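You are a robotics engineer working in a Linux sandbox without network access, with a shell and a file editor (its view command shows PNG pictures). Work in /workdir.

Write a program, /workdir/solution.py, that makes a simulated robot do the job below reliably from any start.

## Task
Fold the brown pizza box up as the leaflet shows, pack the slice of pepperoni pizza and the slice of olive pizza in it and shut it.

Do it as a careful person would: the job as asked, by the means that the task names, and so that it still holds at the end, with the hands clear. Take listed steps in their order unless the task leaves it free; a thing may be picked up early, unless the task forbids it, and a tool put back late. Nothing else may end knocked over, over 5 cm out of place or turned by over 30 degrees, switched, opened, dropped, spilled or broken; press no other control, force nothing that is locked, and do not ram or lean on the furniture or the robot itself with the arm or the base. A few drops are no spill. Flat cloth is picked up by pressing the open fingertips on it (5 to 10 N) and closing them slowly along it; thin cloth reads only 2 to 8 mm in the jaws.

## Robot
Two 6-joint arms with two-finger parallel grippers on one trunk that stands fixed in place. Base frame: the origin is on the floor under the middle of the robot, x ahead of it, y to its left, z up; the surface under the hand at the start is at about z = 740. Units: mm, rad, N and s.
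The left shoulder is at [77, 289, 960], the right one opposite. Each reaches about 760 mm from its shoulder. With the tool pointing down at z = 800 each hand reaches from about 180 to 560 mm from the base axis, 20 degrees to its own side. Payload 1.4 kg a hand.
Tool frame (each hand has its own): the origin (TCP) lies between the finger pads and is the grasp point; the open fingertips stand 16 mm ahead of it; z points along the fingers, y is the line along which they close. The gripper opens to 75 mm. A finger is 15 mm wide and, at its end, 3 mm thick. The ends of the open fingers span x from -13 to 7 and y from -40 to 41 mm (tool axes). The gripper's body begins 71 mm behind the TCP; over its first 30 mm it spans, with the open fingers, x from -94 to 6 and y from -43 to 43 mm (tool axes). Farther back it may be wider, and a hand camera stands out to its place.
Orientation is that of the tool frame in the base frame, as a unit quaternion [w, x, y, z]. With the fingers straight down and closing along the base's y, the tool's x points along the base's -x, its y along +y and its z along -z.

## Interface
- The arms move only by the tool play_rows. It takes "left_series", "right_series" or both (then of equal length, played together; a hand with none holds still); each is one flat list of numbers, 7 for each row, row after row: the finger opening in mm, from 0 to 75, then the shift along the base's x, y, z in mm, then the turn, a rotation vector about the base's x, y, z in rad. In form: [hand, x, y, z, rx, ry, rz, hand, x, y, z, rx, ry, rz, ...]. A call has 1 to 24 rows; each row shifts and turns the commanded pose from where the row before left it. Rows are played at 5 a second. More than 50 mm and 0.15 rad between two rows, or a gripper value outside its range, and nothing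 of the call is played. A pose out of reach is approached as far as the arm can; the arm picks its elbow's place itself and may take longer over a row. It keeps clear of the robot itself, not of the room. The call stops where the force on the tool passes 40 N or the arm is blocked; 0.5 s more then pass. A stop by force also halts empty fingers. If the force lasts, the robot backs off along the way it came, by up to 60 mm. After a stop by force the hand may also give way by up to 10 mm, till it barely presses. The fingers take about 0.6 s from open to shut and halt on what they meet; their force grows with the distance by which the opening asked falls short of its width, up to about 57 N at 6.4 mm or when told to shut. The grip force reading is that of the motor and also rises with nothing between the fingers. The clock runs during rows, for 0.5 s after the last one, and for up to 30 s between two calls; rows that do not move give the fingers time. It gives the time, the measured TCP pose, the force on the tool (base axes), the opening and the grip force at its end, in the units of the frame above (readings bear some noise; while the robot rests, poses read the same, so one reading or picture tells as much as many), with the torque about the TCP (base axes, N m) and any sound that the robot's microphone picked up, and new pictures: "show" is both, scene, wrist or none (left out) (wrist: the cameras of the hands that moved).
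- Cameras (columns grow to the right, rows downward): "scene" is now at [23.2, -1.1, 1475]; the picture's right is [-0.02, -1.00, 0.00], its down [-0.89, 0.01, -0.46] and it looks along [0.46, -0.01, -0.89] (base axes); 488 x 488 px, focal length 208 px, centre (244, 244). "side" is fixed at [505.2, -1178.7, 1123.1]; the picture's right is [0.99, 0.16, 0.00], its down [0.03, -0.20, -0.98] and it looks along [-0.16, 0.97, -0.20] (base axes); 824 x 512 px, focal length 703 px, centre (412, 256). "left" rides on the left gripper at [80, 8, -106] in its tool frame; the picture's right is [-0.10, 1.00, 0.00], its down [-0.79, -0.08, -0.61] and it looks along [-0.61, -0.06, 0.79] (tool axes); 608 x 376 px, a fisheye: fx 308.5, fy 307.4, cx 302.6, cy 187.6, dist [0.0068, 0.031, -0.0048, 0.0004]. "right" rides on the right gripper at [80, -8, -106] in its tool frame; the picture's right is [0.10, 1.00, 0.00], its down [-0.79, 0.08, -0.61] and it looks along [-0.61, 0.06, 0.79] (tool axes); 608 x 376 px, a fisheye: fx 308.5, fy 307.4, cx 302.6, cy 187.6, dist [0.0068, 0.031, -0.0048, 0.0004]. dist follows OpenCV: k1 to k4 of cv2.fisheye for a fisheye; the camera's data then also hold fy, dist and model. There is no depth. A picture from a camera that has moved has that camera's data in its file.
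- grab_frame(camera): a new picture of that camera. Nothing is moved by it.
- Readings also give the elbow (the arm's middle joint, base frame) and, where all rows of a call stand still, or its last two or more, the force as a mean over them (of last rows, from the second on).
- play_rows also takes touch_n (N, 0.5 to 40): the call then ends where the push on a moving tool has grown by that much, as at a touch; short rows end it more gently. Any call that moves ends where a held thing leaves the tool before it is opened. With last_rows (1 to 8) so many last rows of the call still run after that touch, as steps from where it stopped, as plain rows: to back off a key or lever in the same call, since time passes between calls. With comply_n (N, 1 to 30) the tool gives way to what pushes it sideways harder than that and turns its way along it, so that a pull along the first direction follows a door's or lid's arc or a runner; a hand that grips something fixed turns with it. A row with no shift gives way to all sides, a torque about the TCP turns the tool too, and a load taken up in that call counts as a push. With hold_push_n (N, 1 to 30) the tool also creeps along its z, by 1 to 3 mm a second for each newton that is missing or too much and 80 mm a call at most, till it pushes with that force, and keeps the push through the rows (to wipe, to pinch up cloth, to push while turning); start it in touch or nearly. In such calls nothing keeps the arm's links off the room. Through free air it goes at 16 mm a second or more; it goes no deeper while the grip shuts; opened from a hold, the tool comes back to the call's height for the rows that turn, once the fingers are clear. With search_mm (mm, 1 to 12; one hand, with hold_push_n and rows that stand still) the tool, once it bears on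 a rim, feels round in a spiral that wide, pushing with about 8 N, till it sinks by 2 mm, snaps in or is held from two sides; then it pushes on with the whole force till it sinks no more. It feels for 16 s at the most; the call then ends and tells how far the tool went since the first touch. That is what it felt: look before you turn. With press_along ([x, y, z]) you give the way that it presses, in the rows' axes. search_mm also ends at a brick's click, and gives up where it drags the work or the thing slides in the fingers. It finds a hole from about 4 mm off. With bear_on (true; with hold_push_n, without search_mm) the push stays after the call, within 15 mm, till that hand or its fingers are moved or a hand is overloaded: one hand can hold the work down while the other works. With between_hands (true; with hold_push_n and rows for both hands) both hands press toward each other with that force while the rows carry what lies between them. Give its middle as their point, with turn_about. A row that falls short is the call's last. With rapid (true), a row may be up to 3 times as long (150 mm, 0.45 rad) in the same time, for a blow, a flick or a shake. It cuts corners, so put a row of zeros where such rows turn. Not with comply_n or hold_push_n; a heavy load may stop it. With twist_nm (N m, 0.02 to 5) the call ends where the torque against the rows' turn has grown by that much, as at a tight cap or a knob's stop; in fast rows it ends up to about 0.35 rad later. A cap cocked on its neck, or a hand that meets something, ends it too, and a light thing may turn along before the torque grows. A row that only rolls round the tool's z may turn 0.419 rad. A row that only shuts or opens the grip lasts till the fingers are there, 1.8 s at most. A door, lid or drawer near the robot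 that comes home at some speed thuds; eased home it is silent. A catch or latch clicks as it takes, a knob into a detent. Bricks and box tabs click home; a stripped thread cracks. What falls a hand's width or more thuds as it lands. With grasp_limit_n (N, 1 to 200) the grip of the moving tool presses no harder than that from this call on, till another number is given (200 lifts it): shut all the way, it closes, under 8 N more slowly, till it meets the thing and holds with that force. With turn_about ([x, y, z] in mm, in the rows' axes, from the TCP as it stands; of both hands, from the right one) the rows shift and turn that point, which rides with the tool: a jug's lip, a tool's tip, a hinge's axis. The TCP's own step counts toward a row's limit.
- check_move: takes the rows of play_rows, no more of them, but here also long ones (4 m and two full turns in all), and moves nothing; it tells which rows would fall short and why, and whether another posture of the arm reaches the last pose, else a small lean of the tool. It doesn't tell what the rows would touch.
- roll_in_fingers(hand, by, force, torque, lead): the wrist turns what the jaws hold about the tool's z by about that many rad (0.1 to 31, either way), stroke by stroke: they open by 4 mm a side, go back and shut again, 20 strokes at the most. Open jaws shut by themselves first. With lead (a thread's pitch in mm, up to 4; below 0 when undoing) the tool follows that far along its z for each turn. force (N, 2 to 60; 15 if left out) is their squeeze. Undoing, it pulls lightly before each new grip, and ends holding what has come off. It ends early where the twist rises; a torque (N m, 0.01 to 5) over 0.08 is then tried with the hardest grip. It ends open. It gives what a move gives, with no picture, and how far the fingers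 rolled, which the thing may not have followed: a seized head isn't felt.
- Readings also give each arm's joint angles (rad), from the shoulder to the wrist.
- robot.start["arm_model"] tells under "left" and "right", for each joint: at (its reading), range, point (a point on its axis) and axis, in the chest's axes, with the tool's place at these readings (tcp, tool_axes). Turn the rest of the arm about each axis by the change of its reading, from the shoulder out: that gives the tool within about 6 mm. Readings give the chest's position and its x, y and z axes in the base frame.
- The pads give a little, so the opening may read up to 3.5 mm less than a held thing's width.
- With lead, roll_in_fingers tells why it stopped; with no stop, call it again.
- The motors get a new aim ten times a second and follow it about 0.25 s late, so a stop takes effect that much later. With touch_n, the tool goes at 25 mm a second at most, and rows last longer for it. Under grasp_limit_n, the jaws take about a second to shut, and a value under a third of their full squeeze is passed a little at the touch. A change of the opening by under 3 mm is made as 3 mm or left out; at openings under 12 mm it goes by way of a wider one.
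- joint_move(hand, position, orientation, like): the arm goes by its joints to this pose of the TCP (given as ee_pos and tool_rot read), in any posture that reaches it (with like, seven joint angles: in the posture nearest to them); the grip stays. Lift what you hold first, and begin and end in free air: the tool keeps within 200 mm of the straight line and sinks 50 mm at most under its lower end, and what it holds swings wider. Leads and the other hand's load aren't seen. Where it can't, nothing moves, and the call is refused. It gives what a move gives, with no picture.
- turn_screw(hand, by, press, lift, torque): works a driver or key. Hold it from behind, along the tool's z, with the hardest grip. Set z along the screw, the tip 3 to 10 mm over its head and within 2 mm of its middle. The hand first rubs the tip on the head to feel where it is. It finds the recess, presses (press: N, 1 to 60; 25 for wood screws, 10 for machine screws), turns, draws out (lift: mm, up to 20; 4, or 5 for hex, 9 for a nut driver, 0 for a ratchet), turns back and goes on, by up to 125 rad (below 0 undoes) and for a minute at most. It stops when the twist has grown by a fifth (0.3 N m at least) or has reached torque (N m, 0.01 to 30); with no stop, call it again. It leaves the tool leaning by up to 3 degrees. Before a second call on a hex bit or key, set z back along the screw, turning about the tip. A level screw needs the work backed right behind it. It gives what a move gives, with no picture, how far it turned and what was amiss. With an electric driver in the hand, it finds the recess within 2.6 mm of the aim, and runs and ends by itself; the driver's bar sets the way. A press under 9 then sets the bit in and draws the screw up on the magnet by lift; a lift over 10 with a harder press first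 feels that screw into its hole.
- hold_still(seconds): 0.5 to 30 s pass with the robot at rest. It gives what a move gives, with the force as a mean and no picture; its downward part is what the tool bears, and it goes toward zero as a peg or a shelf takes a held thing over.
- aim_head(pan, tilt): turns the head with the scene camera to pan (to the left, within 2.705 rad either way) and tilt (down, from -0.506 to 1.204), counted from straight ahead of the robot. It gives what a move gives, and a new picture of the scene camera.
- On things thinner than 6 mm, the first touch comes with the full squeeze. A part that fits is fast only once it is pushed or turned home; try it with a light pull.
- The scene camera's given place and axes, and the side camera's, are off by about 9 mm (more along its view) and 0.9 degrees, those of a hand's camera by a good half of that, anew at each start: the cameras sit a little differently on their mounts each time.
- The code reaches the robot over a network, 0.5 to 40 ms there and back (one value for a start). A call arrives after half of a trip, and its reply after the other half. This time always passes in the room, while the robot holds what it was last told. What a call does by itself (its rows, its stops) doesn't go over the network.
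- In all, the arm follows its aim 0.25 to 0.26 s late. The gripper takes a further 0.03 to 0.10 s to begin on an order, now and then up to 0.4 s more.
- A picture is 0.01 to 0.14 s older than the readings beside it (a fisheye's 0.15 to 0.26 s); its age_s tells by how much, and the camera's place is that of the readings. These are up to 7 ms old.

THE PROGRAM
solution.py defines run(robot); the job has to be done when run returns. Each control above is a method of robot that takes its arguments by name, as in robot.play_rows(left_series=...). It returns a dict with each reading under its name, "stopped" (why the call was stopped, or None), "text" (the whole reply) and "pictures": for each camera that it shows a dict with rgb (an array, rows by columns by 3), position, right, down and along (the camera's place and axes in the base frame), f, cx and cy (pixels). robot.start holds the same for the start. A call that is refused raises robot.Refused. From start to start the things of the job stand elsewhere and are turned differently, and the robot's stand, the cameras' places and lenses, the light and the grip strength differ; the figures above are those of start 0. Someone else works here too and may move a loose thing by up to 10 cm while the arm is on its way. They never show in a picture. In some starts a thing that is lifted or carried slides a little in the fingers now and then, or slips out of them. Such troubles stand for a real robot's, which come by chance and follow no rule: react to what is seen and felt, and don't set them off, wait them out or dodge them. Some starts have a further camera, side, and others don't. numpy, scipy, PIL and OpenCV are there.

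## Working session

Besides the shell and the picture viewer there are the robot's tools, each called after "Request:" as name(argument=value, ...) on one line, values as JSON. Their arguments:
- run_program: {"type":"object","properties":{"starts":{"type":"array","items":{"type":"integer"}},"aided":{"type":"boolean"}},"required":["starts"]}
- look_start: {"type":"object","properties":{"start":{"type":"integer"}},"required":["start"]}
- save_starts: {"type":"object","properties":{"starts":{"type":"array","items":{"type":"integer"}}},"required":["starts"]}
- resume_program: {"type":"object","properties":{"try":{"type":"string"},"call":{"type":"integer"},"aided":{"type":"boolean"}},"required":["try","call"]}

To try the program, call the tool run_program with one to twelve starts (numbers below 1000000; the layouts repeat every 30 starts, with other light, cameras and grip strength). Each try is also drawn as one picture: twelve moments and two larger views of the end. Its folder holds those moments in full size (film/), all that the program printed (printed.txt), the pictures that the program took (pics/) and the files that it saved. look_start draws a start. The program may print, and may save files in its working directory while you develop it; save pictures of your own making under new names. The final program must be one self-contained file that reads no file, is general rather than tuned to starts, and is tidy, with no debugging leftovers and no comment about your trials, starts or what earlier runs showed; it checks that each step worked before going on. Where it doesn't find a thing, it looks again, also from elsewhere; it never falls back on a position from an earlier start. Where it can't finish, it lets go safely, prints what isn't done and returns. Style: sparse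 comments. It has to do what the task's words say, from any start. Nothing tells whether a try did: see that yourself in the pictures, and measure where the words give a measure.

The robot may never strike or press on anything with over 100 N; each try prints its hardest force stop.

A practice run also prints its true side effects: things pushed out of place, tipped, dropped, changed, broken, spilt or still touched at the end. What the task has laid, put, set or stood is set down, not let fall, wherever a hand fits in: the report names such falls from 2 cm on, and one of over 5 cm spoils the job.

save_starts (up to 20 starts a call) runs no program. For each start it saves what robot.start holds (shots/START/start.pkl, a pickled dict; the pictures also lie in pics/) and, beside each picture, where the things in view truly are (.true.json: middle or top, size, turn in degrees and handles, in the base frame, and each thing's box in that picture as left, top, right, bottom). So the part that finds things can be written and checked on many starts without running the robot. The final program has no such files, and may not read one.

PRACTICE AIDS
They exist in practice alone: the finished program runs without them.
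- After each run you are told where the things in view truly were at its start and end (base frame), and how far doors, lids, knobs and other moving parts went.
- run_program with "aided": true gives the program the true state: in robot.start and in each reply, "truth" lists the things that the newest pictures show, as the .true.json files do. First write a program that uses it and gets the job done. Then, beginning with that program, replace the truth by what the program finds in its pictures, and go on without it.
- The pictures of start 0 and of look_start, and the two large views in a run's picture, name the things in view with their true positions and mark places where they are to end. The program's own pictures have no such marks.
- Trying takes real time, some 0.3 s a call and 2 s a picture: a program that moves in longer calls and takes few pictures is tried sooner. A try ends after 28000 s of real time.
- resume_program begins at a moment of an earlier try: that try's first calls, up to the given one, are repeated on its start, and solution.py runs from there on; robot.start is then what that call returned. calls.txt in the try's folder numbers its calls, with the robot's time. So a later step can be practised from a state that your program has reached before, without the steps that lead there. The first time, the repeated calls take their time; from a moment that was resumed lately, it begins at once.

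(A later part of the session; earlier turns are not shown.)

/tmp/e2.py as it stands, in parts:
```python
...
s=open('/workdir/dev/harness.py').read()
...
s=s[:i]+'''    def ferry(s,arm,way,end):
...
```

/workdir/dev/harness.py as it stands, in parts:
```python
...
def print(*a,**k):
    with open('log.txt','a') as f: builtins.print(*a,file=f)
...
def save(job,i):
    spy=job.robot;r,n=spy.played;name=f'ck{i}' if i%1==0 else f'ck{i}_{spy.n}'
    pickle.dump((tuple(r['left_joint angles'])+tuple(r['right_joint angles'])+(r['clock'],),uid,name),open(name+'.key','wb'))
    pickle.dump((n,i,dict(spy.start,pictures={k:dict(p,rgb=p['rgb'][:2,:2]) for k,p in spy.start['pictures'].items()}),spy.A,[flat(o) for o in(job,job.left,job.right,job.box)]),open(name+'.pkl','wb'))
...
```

```bash
cd /workdir && cmp solution.py old/final3.py && echo same && ls runs | tail -30
```

```text
same
125_start264
125_start267
125_start272
125_start274
125_start275
126_start276
126_start277
126_start278
126_start279
126_start280
126_start281
126_start282
126_start283
126_start284
126_start285
126_start286
126_start287
127_start288
127_start289
127_start290
127_start291
127_start292
127_start293
127_start294
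127_start295
127_start296
127_start297
127_start298
127_start299
128_start289
```

View /workdir/runs/127_start292/film.png

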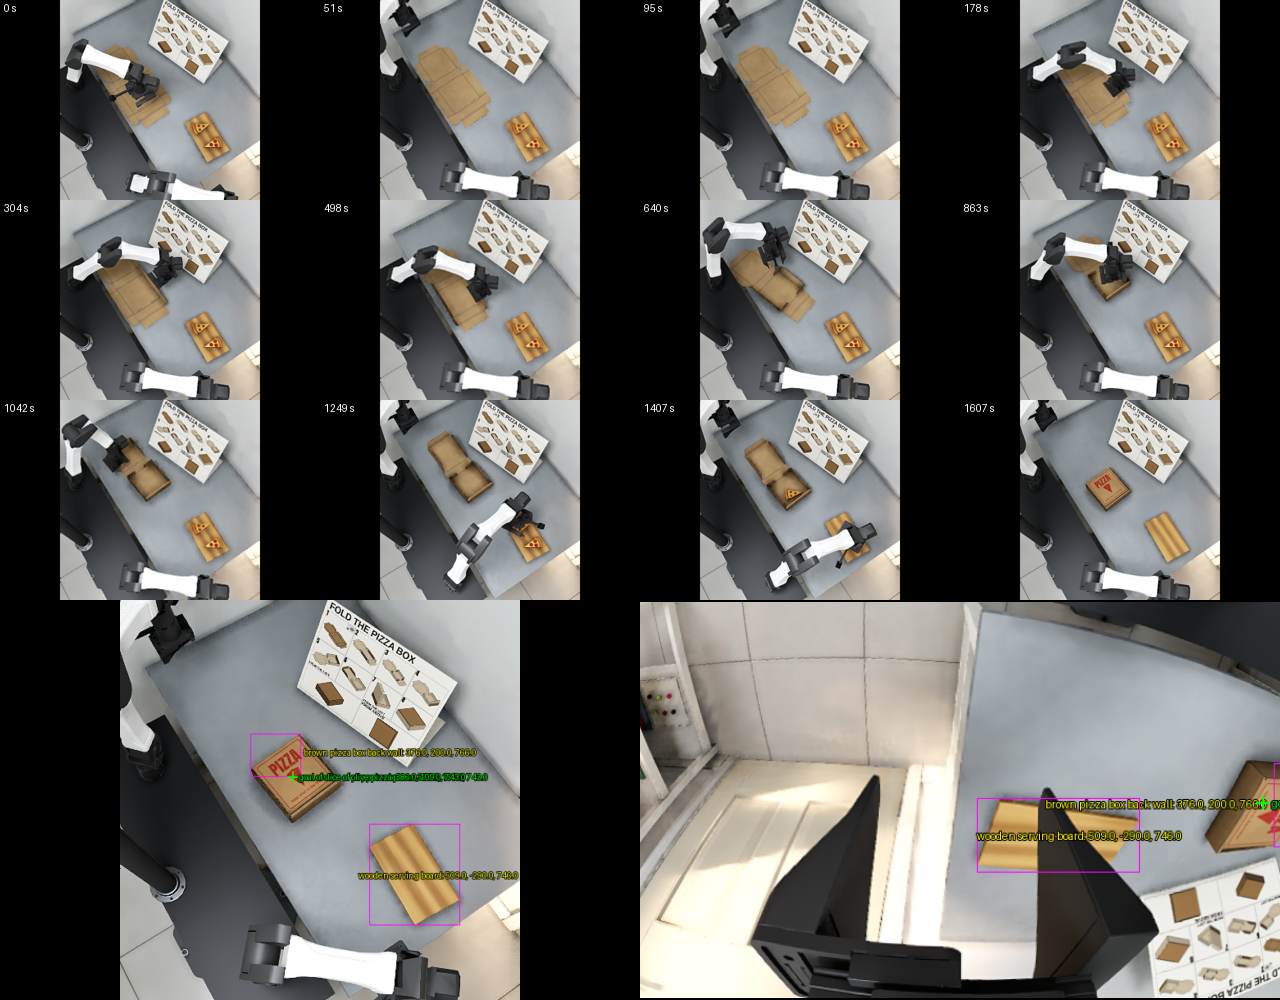

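View /workdir/runs/127_start297/film.png

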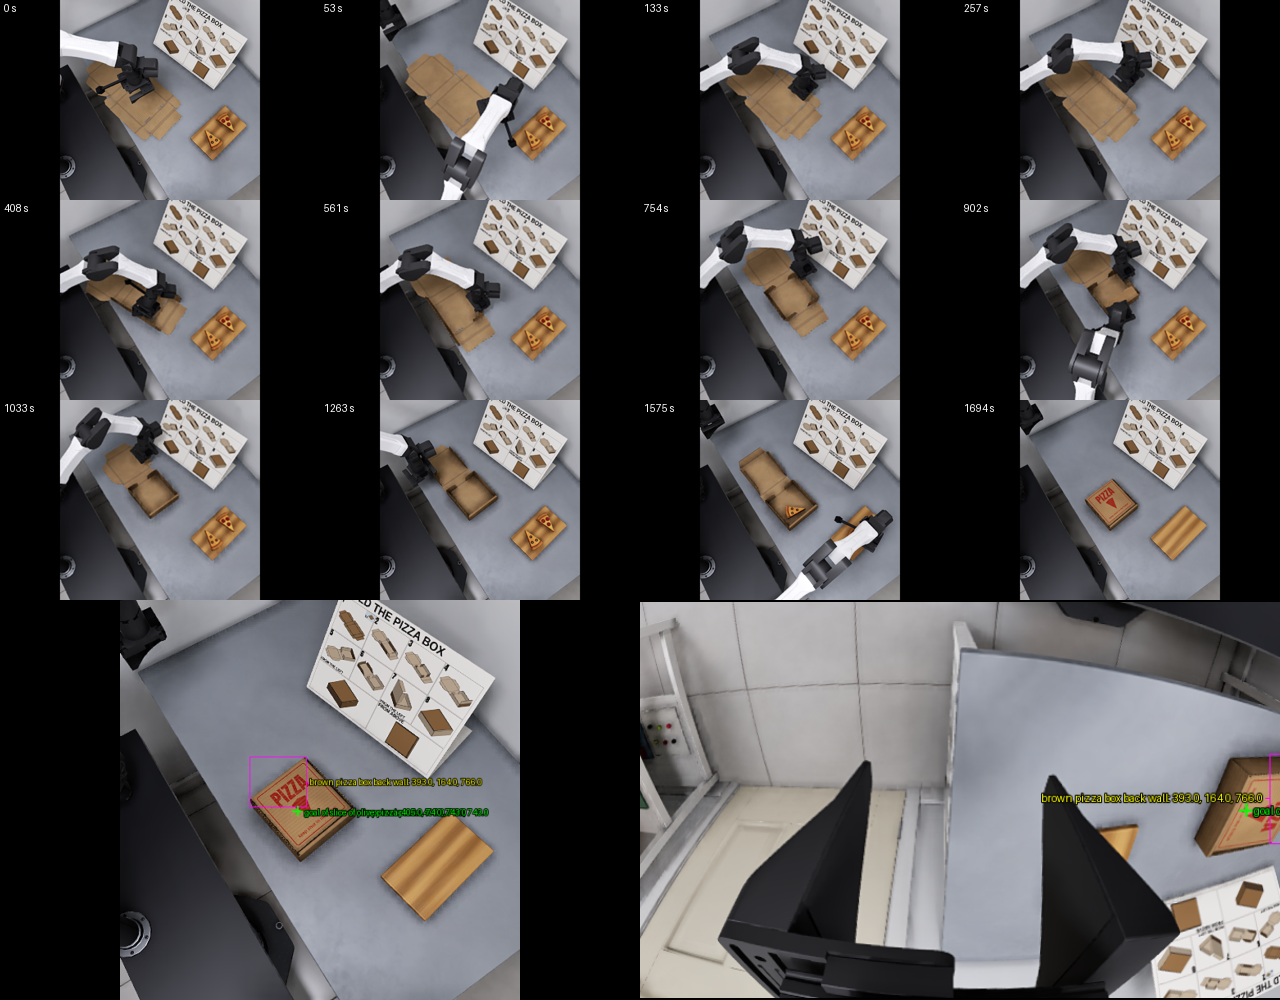

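```bash
cd /workdir && ls runs/127_start292/film runs/127_start297/film && ls runs/127_start292/pics | tail -8 && tail -12 runs/127_start292/printed.txt && echo ---- && tail -12 runs/127_start297/printed.txt && python3 - <<'E'
from PIL import Image
import glob
for r in ('292','297','296'):
    for f in sorted(glob.glob(f'runs/127_start{r}/film/*'))[-4:]:
        if f.endswith('.png'): print(f, Image.open(f).size)
E
```

```text
runs/127_start292/film:
00_0s.png
01_51s.png
02_95s.png
03_178s.png
04_304s.png
05_498s.png
06_640s.png
07_863s.png
08_1042s.png
09_1249s.png
10_1407s.png
11_1607s.png

runs/127_start297/film:
00_0s.png
01_53s.png
02_133s.png
03_257s.png
04_408s.png
05_561s.png
06_754s.png
07_902s.png
08_1033s.png
09_1263s.png
10_1575s.png
11_1694s.png
716_right.json
716_right.png
729_right.json
729_right.png
757_right.json
757_right.png
760_right.json
760_right.png
Trouble: the slice has moved
Trouble: stopped in row 16 (right hand): the held thing left the tool; the commanded pose is now the measured one
The box is folded, packed and shut.
----
Trouble: the front wall stayed down
The box is folded, packed and shut.
runs/127_start292/film/08_1042s.png (640, 400)
runs/127_start292/film/09_1249s.png (640, 400)
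runs/127_start292/film/10_1407s.png (640, 400)
runs/127_start292/film/11_1607s.png (640, 400)
runs/127_start297/film/08_1033s.png (640, 400)
runs/127_start297/film/09_1263s.png (640, 400)
runs/127_start297/film/10_1575s.png (640, 400)
runs/127_start297/film/11_1694s.png (640, 400)
runs/127_start296/film/08_963s.png (640, 400)
runs/127_start296/film/09_1224s.png (640, 400)
runs/127_start296/film/10_1383s.png (640, 400)
runs/127_start296/film/11_1547s.png (640, 400)
```

```bash
cd /workdir && grep -n "def nip" -A32 src/d_rig.py && grep -n "def take\b" -A75 src/g_job.py && cat exp/n6.py
```

```text
173:    def nip(self, arm, force=2.4):
174-        """Shut the fingers on something soft, in one unbroken call."""
175-        arm.grip(0, 16)
176-        self.play(grasp_limit_n=force)
177-
178-    def move(self, arm, pose, place=None, **pace):
179-        pose = pose.at(self.box.place if place is None else place)
180-        arm.line(pose.p, pose.r, pose.opening, pose.push, **pace)
181-
182-    def travel(self, arm, goal, **options):
183-        self.route(arm, goal)
184-        self.play(**options)
185-        if arm.aside.any():
186-            arm.aside = np.zeros(3)
187-            arm.wait(1)
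188-            self.play()
189-
190-    def visit(self, arm, pose, place=None):
191-        pose = pose.at(self.box.place if place is None else place)
192-        goal, room = arm.solve(pose.p, pose.r)
193-        if room < -0.25:
194-            raise Failed(f"a pose is out of the {arm.side} arm's reach")
195-        arm.push, arm.opening = np.zeros(6), pose.opening
196-        self.play()
197-        self.travel(arm, goal, grasp_limit_n=200)
198-
199-    def park(self, arm):
200-        if np.abs(arm.q_plan - PARKED).max() > 0.02:
201-            arm.push = np.zeros(6)
202-            self.travel(arm, PARKED)
203-
204-    def picture(self, camera):
205-        """A new picture, in which the robot's own parts are marked."""
699:    def take(self, arm, way, kind, lie):
700-        gape = 57 if lie.floor == CARD and not way.grip[0] else 65
701-        for height in (32, 18):
702-            self.move(arm, way.over(lie, height, gape), lie.place, step=10)
703-            self.settle(arm, 2)
704-            lie = self.sight(arm, kind, self.lies(lie.place))
705-        self.move(arm, way.over(lie, 15, gape), lie.place)
706-        self.move(arm, way.over(lie, 0, gape), lie.place, step=4)
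707-        self.settle(arm, 2.5)
708-        if arm.lag()[2] < 0:
709-            arm.shift((arm.lag()[2] - 1) * Z, rows=3)
710-        self.laid.discard(kind)
711-        self.nip(arm, 1.7)
712-        # Fingertips that drag on the board stop short of the slice.
713-        self.move(arm, way.over(lie, 4, 0), lie.place, rows=3)
714-        for force in (2.4, 3.1, 3.8):
715-            self.nip(arm, force)
716-            if arm.squeeze > 2.7:
717-                break
718-        if arm.width < 20:
719-            raise Failed("the fingers missed the slice")
720-        arm.load = way, lie
721-        self.move(arm, way.over(lie, 20, 0), lie.place, step=4)
722-        self.check_hold(arm, way, kind, 5.5 + self.planner.caution / 2)
723-
724-    def ferry(self, arm, way, end):
725-        """Carry a slice level and no higher than the walls ask for, so that it can't fall far."""
726-        start, high = self.held(arm, way).place, way.pose(way.OVER_WALLS, 0)
727-        for place in (start, *self.planner.passage(arm, high, start, end)):
728-            self.move(arm, high, place, step=14 if place is start else 40)
729-        self.play()
730-        self.move(arm, high, end, step=40)
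731-        self.move(arm, way.pose(way.OVER_SLICES, 0), end, step=9)
732-
733-    def lay(self, arm, way, lie):
734-        arm.load = way, lie
735-        self.move(arm, way.over(lie, 16, 0), lie.place, step=8)
736-        self.settle(arm, 3)
737-        self.move(arm, way.over(lie, 1, 0), lie.place, step=3)
738-        self.play()
739-        arm.load = None
740-        arm.grip(arm.width + 12)
741-        self.play()
742-        self.move(arm, way.over(lie, 20, arm.opening), lie.place, step=7)
743-        self.move(arm, way.pose(80, arm.opening), lie.place, step=15)
744-
745-    def rake(self, kind, lie):
746-        """Draw a slice over the board toward the arm; tells whether there was room for that."""
747-        place, arm = lie.place, self.hand_for(lie.place)
748-        middle = placed(place, vec(0, 12, 0)[None])[0]
749-        nearest = np.clip(within(self.board, arm.chain.foot), 42 - BOARD, BOARD - 42) * vec(1, 1, 0)
750-        away = middle - placed(self.board, nearest[None])[0]
751-        frame = vec(*middle[:2], np.arctan2(away[1], away[0]))
752-        rim = (placed(place, SLICE_RIM) - middle) @ turn(Z, frame[2])
753-        edge = rim[np.abs(rim[:, 1]) < 16, 0].max() - 2
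754-        ways = Raker.ways(edge, min(norm(away), 110))
755-        marks = self.planner.rate(arm, ways, frame)[0]
756-        gain = away @ unit(middle - arm.chain.foot)
757-        if gain < 15 or marks.max() < -60 or lie.floor != BOARD[2]:
758-            return False
759-        way = ways[marks.argmax()]
760-        self.park(self.other(arm))
761-        self.visit(arm, way.pose(way.start, 52), frame)
762-        for height in (52, 18):
763-            self.move(arm, way.pose(way.start, height), frame, step=8)
764-            if apart(self.spot_slices(arm, [kind], place, 100).get(kind, lie).place, place) > 30:
765-                break
766-        else:
767-            self.move(arm, way.pose(way.start), frame, step=4)
768-            self.settle(arm)
769-            self.move(arm, way.pose(way.end), frame, step=6)
770-            self.move(arm, way.pose(way.end + 8, 8), frame)
771-        arm.shift(50 * Z)
772-        self.play()
773-        return True
774-
def exp(job):
    job.achieve(4,job.survey)
    lies=job.find_slices();arm=job.right;job.park(job.left);trace=[]
    real=job.nip
    def nip(a,force=2.4):
        real(a,force);trace.append(f'{force}:{a.width:.1f}/{a.squeeze:.1f}')
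    job.nip=nip
    for kind,lie in lies.items():
        for i in range(N):
            del trace[:]
            ways=Server.ways(lie);marks=job.planner.rate(arm,ways,lie.place)[0]
            if marks.max()<-14: print('T',kind,'out of reach');break
            way=Server(*ways[marks.argmax()].grip)
            try:
                job.visit(arm,way.hover(lie),lie.place)
                lie=job.spot_slices(arm,[kind],lie.place,100).get(kind)
                if lie is None: print('T',kind,'lost');break
                job.slices[kind]=lie
                job.take(arm,way,kind,lie);y0=way.p[1]
                job.move(arm,way.over(lie,30,0),lie.place,step=14)
                for d in (-40,80,-80,40): arm.shift(vec(0,d,0),step=40)
                job.play();t=job.robot.T.get(f'slice of {kind} pizza',{});trace.append(f'y{y0:.0f} end {arm.width:.1f}/{arm.squeeze:.1f} t{t.get("tilt")}')
                job.lay(arm,way,lie);job.play()
            except Failed as e:
                trace.append('FAIL '+str(e)[:22]);job.let_go()
            print('T',kind[0],*way.grip,*trace)
    job.finish()
```

```bash
cd /workdir && python3 - <<'E'
from PIL import Image
import glob
ims=[]
for r in ('292','297','296'):
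    f=sorted(glob.glob(f'runs/127_start{r}/film/*.png'))[-1]
    im=Image.open(f).convert('RGB').crop((210,120,370,280)).resize((480,480),Image.LANCZOS)
    ims.append(im)
W=Image.new('RGB',(1440,480+2*297))
for i,im in enumerate(ims): W.paste(im,(480*i,0))
for i,r in enumerate(('292','297','296')):
    fs=sorted(glob.glob(f'runs/127_start{r}/pics/*.png'),key=lambda s:int(s.split('/')[-1].split('_')[0]))[-2:]
    for j,f in enumerate(fs):
        W.paste(Image.open(f).convert('RGB').resize((480,297)),(480*i,480+297*j))
W.save('/tmp/end.png')
E
```

```text
(no output)
```

View /tmp/end.png

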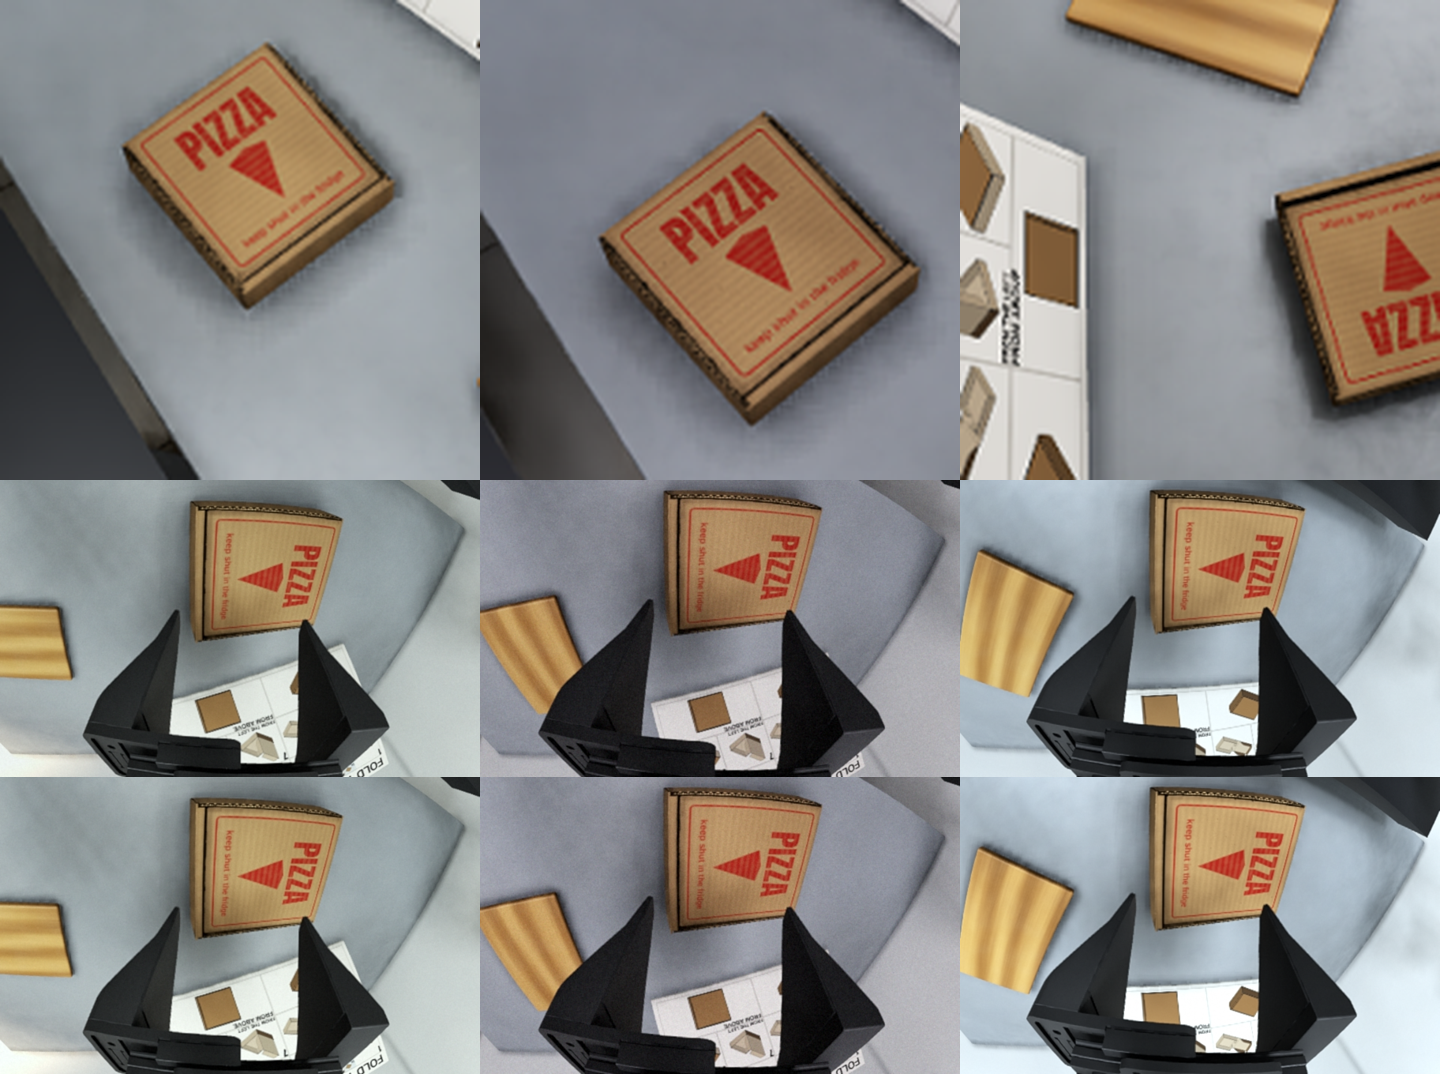

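```bash
cd /workdir && python3 dev/lint.py; grep -n "#" solution.py | head -60
```

```text
attrs never read []
{100: 0, 105: 0, 110: 0, 115: 0, 120: 0}
87:    # Balls that cover the hand: place in the tool frame, radius, and the finger they ride on.
299:    # Joint offsets, joint gains, backlash, shift of the base, shift and turn of the camera.
454:# How a slice lies: its place, the height of its underside there, and its tilt or squash.
1907:        # The box trails the hand, so it needs more room on the way than at rest.
2632:        # Fingertips that drag on the board stop short of the slice.
```

Request:
run_program(starts=[300,301,302,303,304,305,306,307,308,309,310,311])

```text
start 300: the program ran to its end; ended at 1672 s after 759 calls; force stops 0; side effects: none; picture: runs/129_start300/film.png
truly, at the start (base frame, mm): brown pizza box middle [296.0, 130.0, 741.0], turned 28.0 degrees; slice of pepperoni pizza middle [341.0, -265.0, 761.0], turned -134.0 degrees; brown pizza box inside top [295.0, 132.0, 743.0], turned 28.0 degrees; slice of olive pizza middle [399.0, -175.0, 761.0], turned 48.0 degrees; brown pizza box left front ear middle [252.0, -25.0, 741.0], turned to -0.0 degrees (shut 90.0, open 0.0); brown pizza box inner wall middle [375.0, -21.0, 741.0], turned to 0.0 degrees (shut 90.0, open 0.0); brown pizza box wall top middle [362.0, 3.0, 741.0], turned to -0.0 degrees (shut 90.0, open 0.0); wooden serving board middle [370.0, -220.0, 746.0], turned -34.0 degrees; brown pizza box front wall middle [349.0, 28.0, 741.0], turned to -0.0 degrees (shut 90.0, open 0.0); brown pizza box right side middle [394.0, 181.0, 741.0], turned to 0.0 degrees (shut 90.0, open 0.0); brown pizza box left side middle [198.0, 79.0, 741.0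], turned to 0.0 degrees (shut 90.0, open 0.0); brown pizza box back wall middle [242.0, 233.0, 741.0], turned to -0.0 degrees (shut 90.0, open 0.0); brown pizza box right front ear middle [448.0, 77.0, 741.0], turned to -0.0 degrees (shut 90.0, open 0.0); brown pizza box right back ear middle [341.0, 283.0, 741.0], turned to 0.0 degrees (shut 90.0, open 0.0); brown pizza box left back ear middle [145.0, 181.0, 741.0], turned to 0.0 degrees (shut 90.0, open 0.0); brown pizza box lid middle [191.0, 331.0, 741.0], turned to -0.0 degrees (shut 90.0, open 0.0)
truly, at the end (base frame, mm): brown pizza box middle [304.0, 146.0, 741.0], turned 2.0 degrees; slice of pepperoni pizza middle [348.0, 156.0, 752.0], turned 31.0 degrees; brown pizza box inside top [304.0, 148.0, 743.0], turned 2.0 degrees; slice of olive pizza middle [307.0, 112.0, 752.0], turned 62.0 degrees; brown pizza box left back ear middle [241.0, 233.0, 766.0], turned to 89.4 degrees (shut 90.0, open 0.0); brown pizza box back wall middle [301.0, 239.0, 766.0], turned to 87.5 degrees (shut 90.0, open 0.0); brown pizza box right back ear middle [360.0, 237.0, 766.0], turned to 89.4 degrees (shut 90.0, open 0.0); brown pizza box lid middle [304.0, 154.0, 786.0], turned to 94.7 degrees (shut 90.0, open 0.0); wooden serving board middle [370.0, -220.0, 746.0], turned -34.0 degrees; brown pizza box left lid wing middle [223.0, 148.0, 767.0], turned to 92.8 degrees (shut 90.0, open 0.0); brown pizza box left side middle [217.0, 143.0, 766.0], turned to 89.6 degrees (shut 90.0, open 0.0); brown pizza box right lid wing middle [386.0, 154.0, 767.0], turned to 90.4 degrees (shut 90.0, open 0.0); brown pizza box right side middle [390.0, 150.0, 766.0], turned to 89.8 degrees (shut 90.0, open 0.0)
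truly, parts that move: brown pizza box left front ear turns from 90 (shut) to 0 (open) degrees: -0 at the start, -0.1 to 172 on the way, 89.6 at the end; brown pizza box inner wall turns from 90 (shut) to 0 (open) degrees: 0 at the start, 0 to 109.2 on the way, 89.1 at the end; brown pizza box wall top turns from 90 (shut) to 0 (open) degrees: -0 at the start, -0.3 to 98.4 on the way, 90.1 at the end; brown pizza box front wall turns from 90 (shut) to 0 (open) degrees: -0 at the start, -0.6 to 90.9 on the way, 89.4 at the end; brown pizza box right side turns from 90 (shut) to 0 (open) degrees: 0 at the start, 0 to 137.6 on the way, 89.8 at the end; brown pizza box left side turns from 90 (shut) to 0 (open) degrees: 0 at the start, 0 to 134.2 on the way, 89.6 at the end; brown pizza box back wall turns from 90 (shut) to 0 (open) degrees: -0 at the start, -0.4 to 90.5 on the way, 87.5 at the end; brown pizza box right front ear turns from 90 (shut) to 0 (open) degrees: -0 at the start, -5.6 to 171 on the way, 89.6 at the end
The box is folded, packed and shut.

start 301: the program ran to its end; ended at 1544 s after 705 calls; force stops 0; side effects: none; picture: runs/129_start301/film.png
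truly, at the start (base frame, mm): brown pizza box middle [390.0, 182.0, 741.0], turned 36.0 degrees; slice of pepperoni pizza middle [536.0, -94.0, 761.0], turned 62.0 degrees; brown pizza box inside top [389.0, 183.0, 743.0], turned 36.0 degrees; slice of olive pizza middle [505.0, -196.0, 761.0], turned -116.0 degrees; brown pizza box left side middle [300.0, 117.0, 741.0], turned to 0.0 degrees (shut 90.0, open 0.0); brown pizza box left back ear middle [233.0, 211.0, 741.0], turned to 0.0 degrees (shut 90.0, open 0.0); brown pizza box left front ear middle [368.0, 22.0, 741.0], turned to -0.0 degrees (shut 90.0, open 0.0); brown pizza box back wall middle [322.0, 276.0, 741.0], turned to -0.0 degrees (shut 90.0, open 0.0); brown pizza box front wall middle [457.0, 88.0, 741.0], turned to -0.0 degrees (shut 90.0, open 0.0); brown pizza box wall top middle [473.0, 65.0, 741.0], turned to -0.0 degrees (shut 90.0, open 0.0); brown pizza box inner wall middle [489.0, 43.0, 741.0], turned to -0.0 degrees (shut 90.0, open 0.0); brown pizza box right side middle [480.0, 246.0, 741.0], turned to 0.0 degrees (shut 90.0, open 0.0); brown pizza box left lid wing middle [174.0, 309.0, 741.0], turned to 0.0 degrees (shut 90.0, open 0.0); brown pizza box right back ear middle [412.0, 340.0, 741.0], turned to 0.0 degrees (shut 90.0, open 0.0); brown pizza box right front ear middle [548.0, 151.0, 741.0], turned to -0.0 degrees (shut 90.0, open 0.0); brown pizza box lid middle [258.0, 366.0, 741.0], turned to -0.0 degrees (shut 90.0, open 0.0)
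truly, at the end (base frame, mm): brown pizza box middle [345.0, 165.0, 741.0], turned -8.0 degrees; slice of pepperoni pizza middle [376.0, 152.0, 752.0], turned 172.0 degrees; brown pizza box inside top [346.0, 167.0, 743.0], turned -8.0 degrees; slice of olive pizza middle [325.0, 176.0, 752.0], turned -9.0 degrees; brown pizza box left back ear middle [298.0, 261.0, 766.0], turned to 89.5 degrees (shut 90.0, open 0.0); brown pizza box back wall middle [358.0, 257.0, 766.0], turned to 87.5 degrees (shut 90.0, open 0.0); brown pizza box right back ear middle [416.0, 245.0, 765.0], turned to 89.4 degrees (shut 90.0, open 0.0); brown pizza box left lid wing middle [266.0, 181.0, 767.0], turned to 93.2 degrees (shut 90.0, open 0.0); brown pizza box left side middle [259.0, 177.0, 766.0], turned to 89.6 degrees (shut 90.0, open 0.0); brown pizza box lid middle [346.0, 172.0, 786.0], turned to 94.7 degrees (shut 90.0, open 0.0); brown pizza box right lid wing middle [427.0, 159.0, 767.0], turned to 90.1 degrees (shut 90.0, open 0.0); brown pizza box right side middle [431.0, 154.0, 766.0], turned to 90.4 degrees (shut 90.0, open 0.0)
truly, parts that move: brown pizza box left side turns from 90 (shut) to 0 (open) degrees: 0 at the start, 0 to 135.5 on the way, 89.6 at the end; brown pizza box left back ear turns from 90 (shut) to 0 (open) degrees: 0 at the start, -2.1 to 172 on the way, 89.5 at the end; brown pizza box left front ear turns from 90 (shut) to 0 (open) degrees: -0 at the start, -2.1 to 171.8 on the way, 89.6 at the end; brown pizza box back wall turns from 90 (shut) to 0 (open) degrees: -0 at the start, -0.5 to 90.5 on the way, 87.5 at the end; brown pizza box front wall turns from 90 (shut) to 0 (open) degrees: -0 at the start, -0 to 90.8 on the way, 89.4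 at the end; brown pizza box wall top turns from 90 (shut) to 0 (open) degrees: -0 at the start, -0.3 to 98.5 on the way, 89.1 at the end; brown pizza box inner wall turns from 90 (shut) to 0 (open) degrees: -0 at the start, -0 to 110.8 on the way, 90.1 at the end; brown pizza box right side turns from 90 (shut) to 0 (open) degrees: 0 at the start, 0 to 140.5 on the way, 90.4 at the end
The box is folded, packed and shut.

start 302: the program ran to its end; ended at 1614 s after 744 calls; force stops 0; side effects: none; picture: runs/129_start302/film.png
truly, at the start (base frame, mm): brown pizza box middle [449.0, 195.0, 741.0], turned 1.0 degrees; slice of pepperoni pizza middle [573.0, -222.0, 761.0], turned -144.0 degrees; brown pizza box inside top [449.0, 196.0, 743.0], turned 1.0 degrees; slice of olive pizza middle [647.0, -145.0, 761.0], turned 38.0 degrees; brown pizza box left lid wing middle [344.0, 422.0, 741.0], turned to 0.0 degrees (shut 90.0, open 0.0); brown pizza box lid flap middle [442.0, 527.0, 741.0], turned to 0.0 degrees (shut 90.0, open 0.0); brown pizza box lid middle [445.0, 421.0, 741.0], turned to 0.0 degrees (shut 90.0, open 0.0); brown pizza box left back ear middle [336.0, 308.0, 741.0], turned to 0.0 degrees (shut 90.0, open 0.0); brown pizza box right lid wing middle [545.0, 426.0, 741.0], turned to 0.0 degrees (shut 90.0, open 0.0); brown pizza box back wall middle [447.0, 310.0, 741.0], turned to -0.0 degrees (shut 90.0, open 0.0); brown pizza box right back ear middle [557.0, 312.0, 741.0], turned to 0.0 degrees (shut 90.0, open 0.0); brown pizza box left side middle [338.0, 192.0, 741.0], turned to 0.0 degrees (shut 90.0, open 0.0)
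truly, at the end (base frame, mm): brown pizza box middle [388.0, 139.0, 741.0], turned -13.0 degrees; slice of pepperoni pizza middle [387.0, 102.0, 752.0], turned -73.0 degrees; brown pizza box inside top [389.0, 141.0, 743.0], turned -13.0 degrees; slice of olive pizza middle [384.0, 167.0, 752.0], turned 107.0 degrees; brown pizza box left back ear middle [349.0, 238.0, 766.0], turned to 89.4 degrees (shut 90.0, open 0.0); brown pizza box back wall middle [408.0, 229.0, 766.0], turned to 87.5 degrees (shut 90.0, open 0.0); brown pizza box left lid wing middle [309.0, 161.0, 767.0], turned to 89.4 degrees (shut 90.0, open 0.0); brown pizza box left side middle [304.0, 158.0, 766.0], turned to 89.6 degrees (shut 90.0, open 0.0); brown pizza box right back ear middle [466.0, 212.0, 765.0], turned to 89.4 degrees (shut 90.0, open 0.0); brown pizza box lid middle [390.0, 146.0, 786.0], turned to 94.7 degrees (shut 90.0, open 0.0)
truly, parts that move: brown pizza box left lid wing turns from 90 (shut) to 0 (open) degrees: 0 at the start, 0 to 172 on the way, 89.4 at the end; brown pizza box lid flap turns from 90 (shut) to 0 (open) degrees: 0 at the start, 0 to 112.4 on the way, 85 at the end; brown pizza box lid turns from 90 (shut) to 0 (open) degrees: 0 at the start, -8.1 to 94.7 on the way, 94.7 at the end; brown pizza box left back ear turns from 90 (shut) to 0 (open) degrees: 0 at the start, -4.8 to 172 on the way, 89.4 at the end; brown pizza box right lid wing turns from 90 (shut) to 0 (open) degrees: 0 at the start, 0 to 172 on the way, 93.1 at the end; brown pizza box back wall turns from 90 (shut) to 0 (open) degrees: -0 at the start, -0.3 to 90.5 on the way, 87.5 at the end; brown pizza box right back ear turns from 90 (shut) to 0 (open) degrees: 0 at the start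, -7.7 to 170.8 on the way, 89.4 at the end; brown pizza box left side turns from 90 (shut) to 0 (open) degrees: 0 at the start, 0 to 137.1 on the way, 89.6 at the end
The box is folded, packed and shut.

start 303: the program ran to its end; ended at 1836 s after 849 calls; force stops 2, the hardest at 40 N; side effects: none; picture: runs/129_start303/film.png
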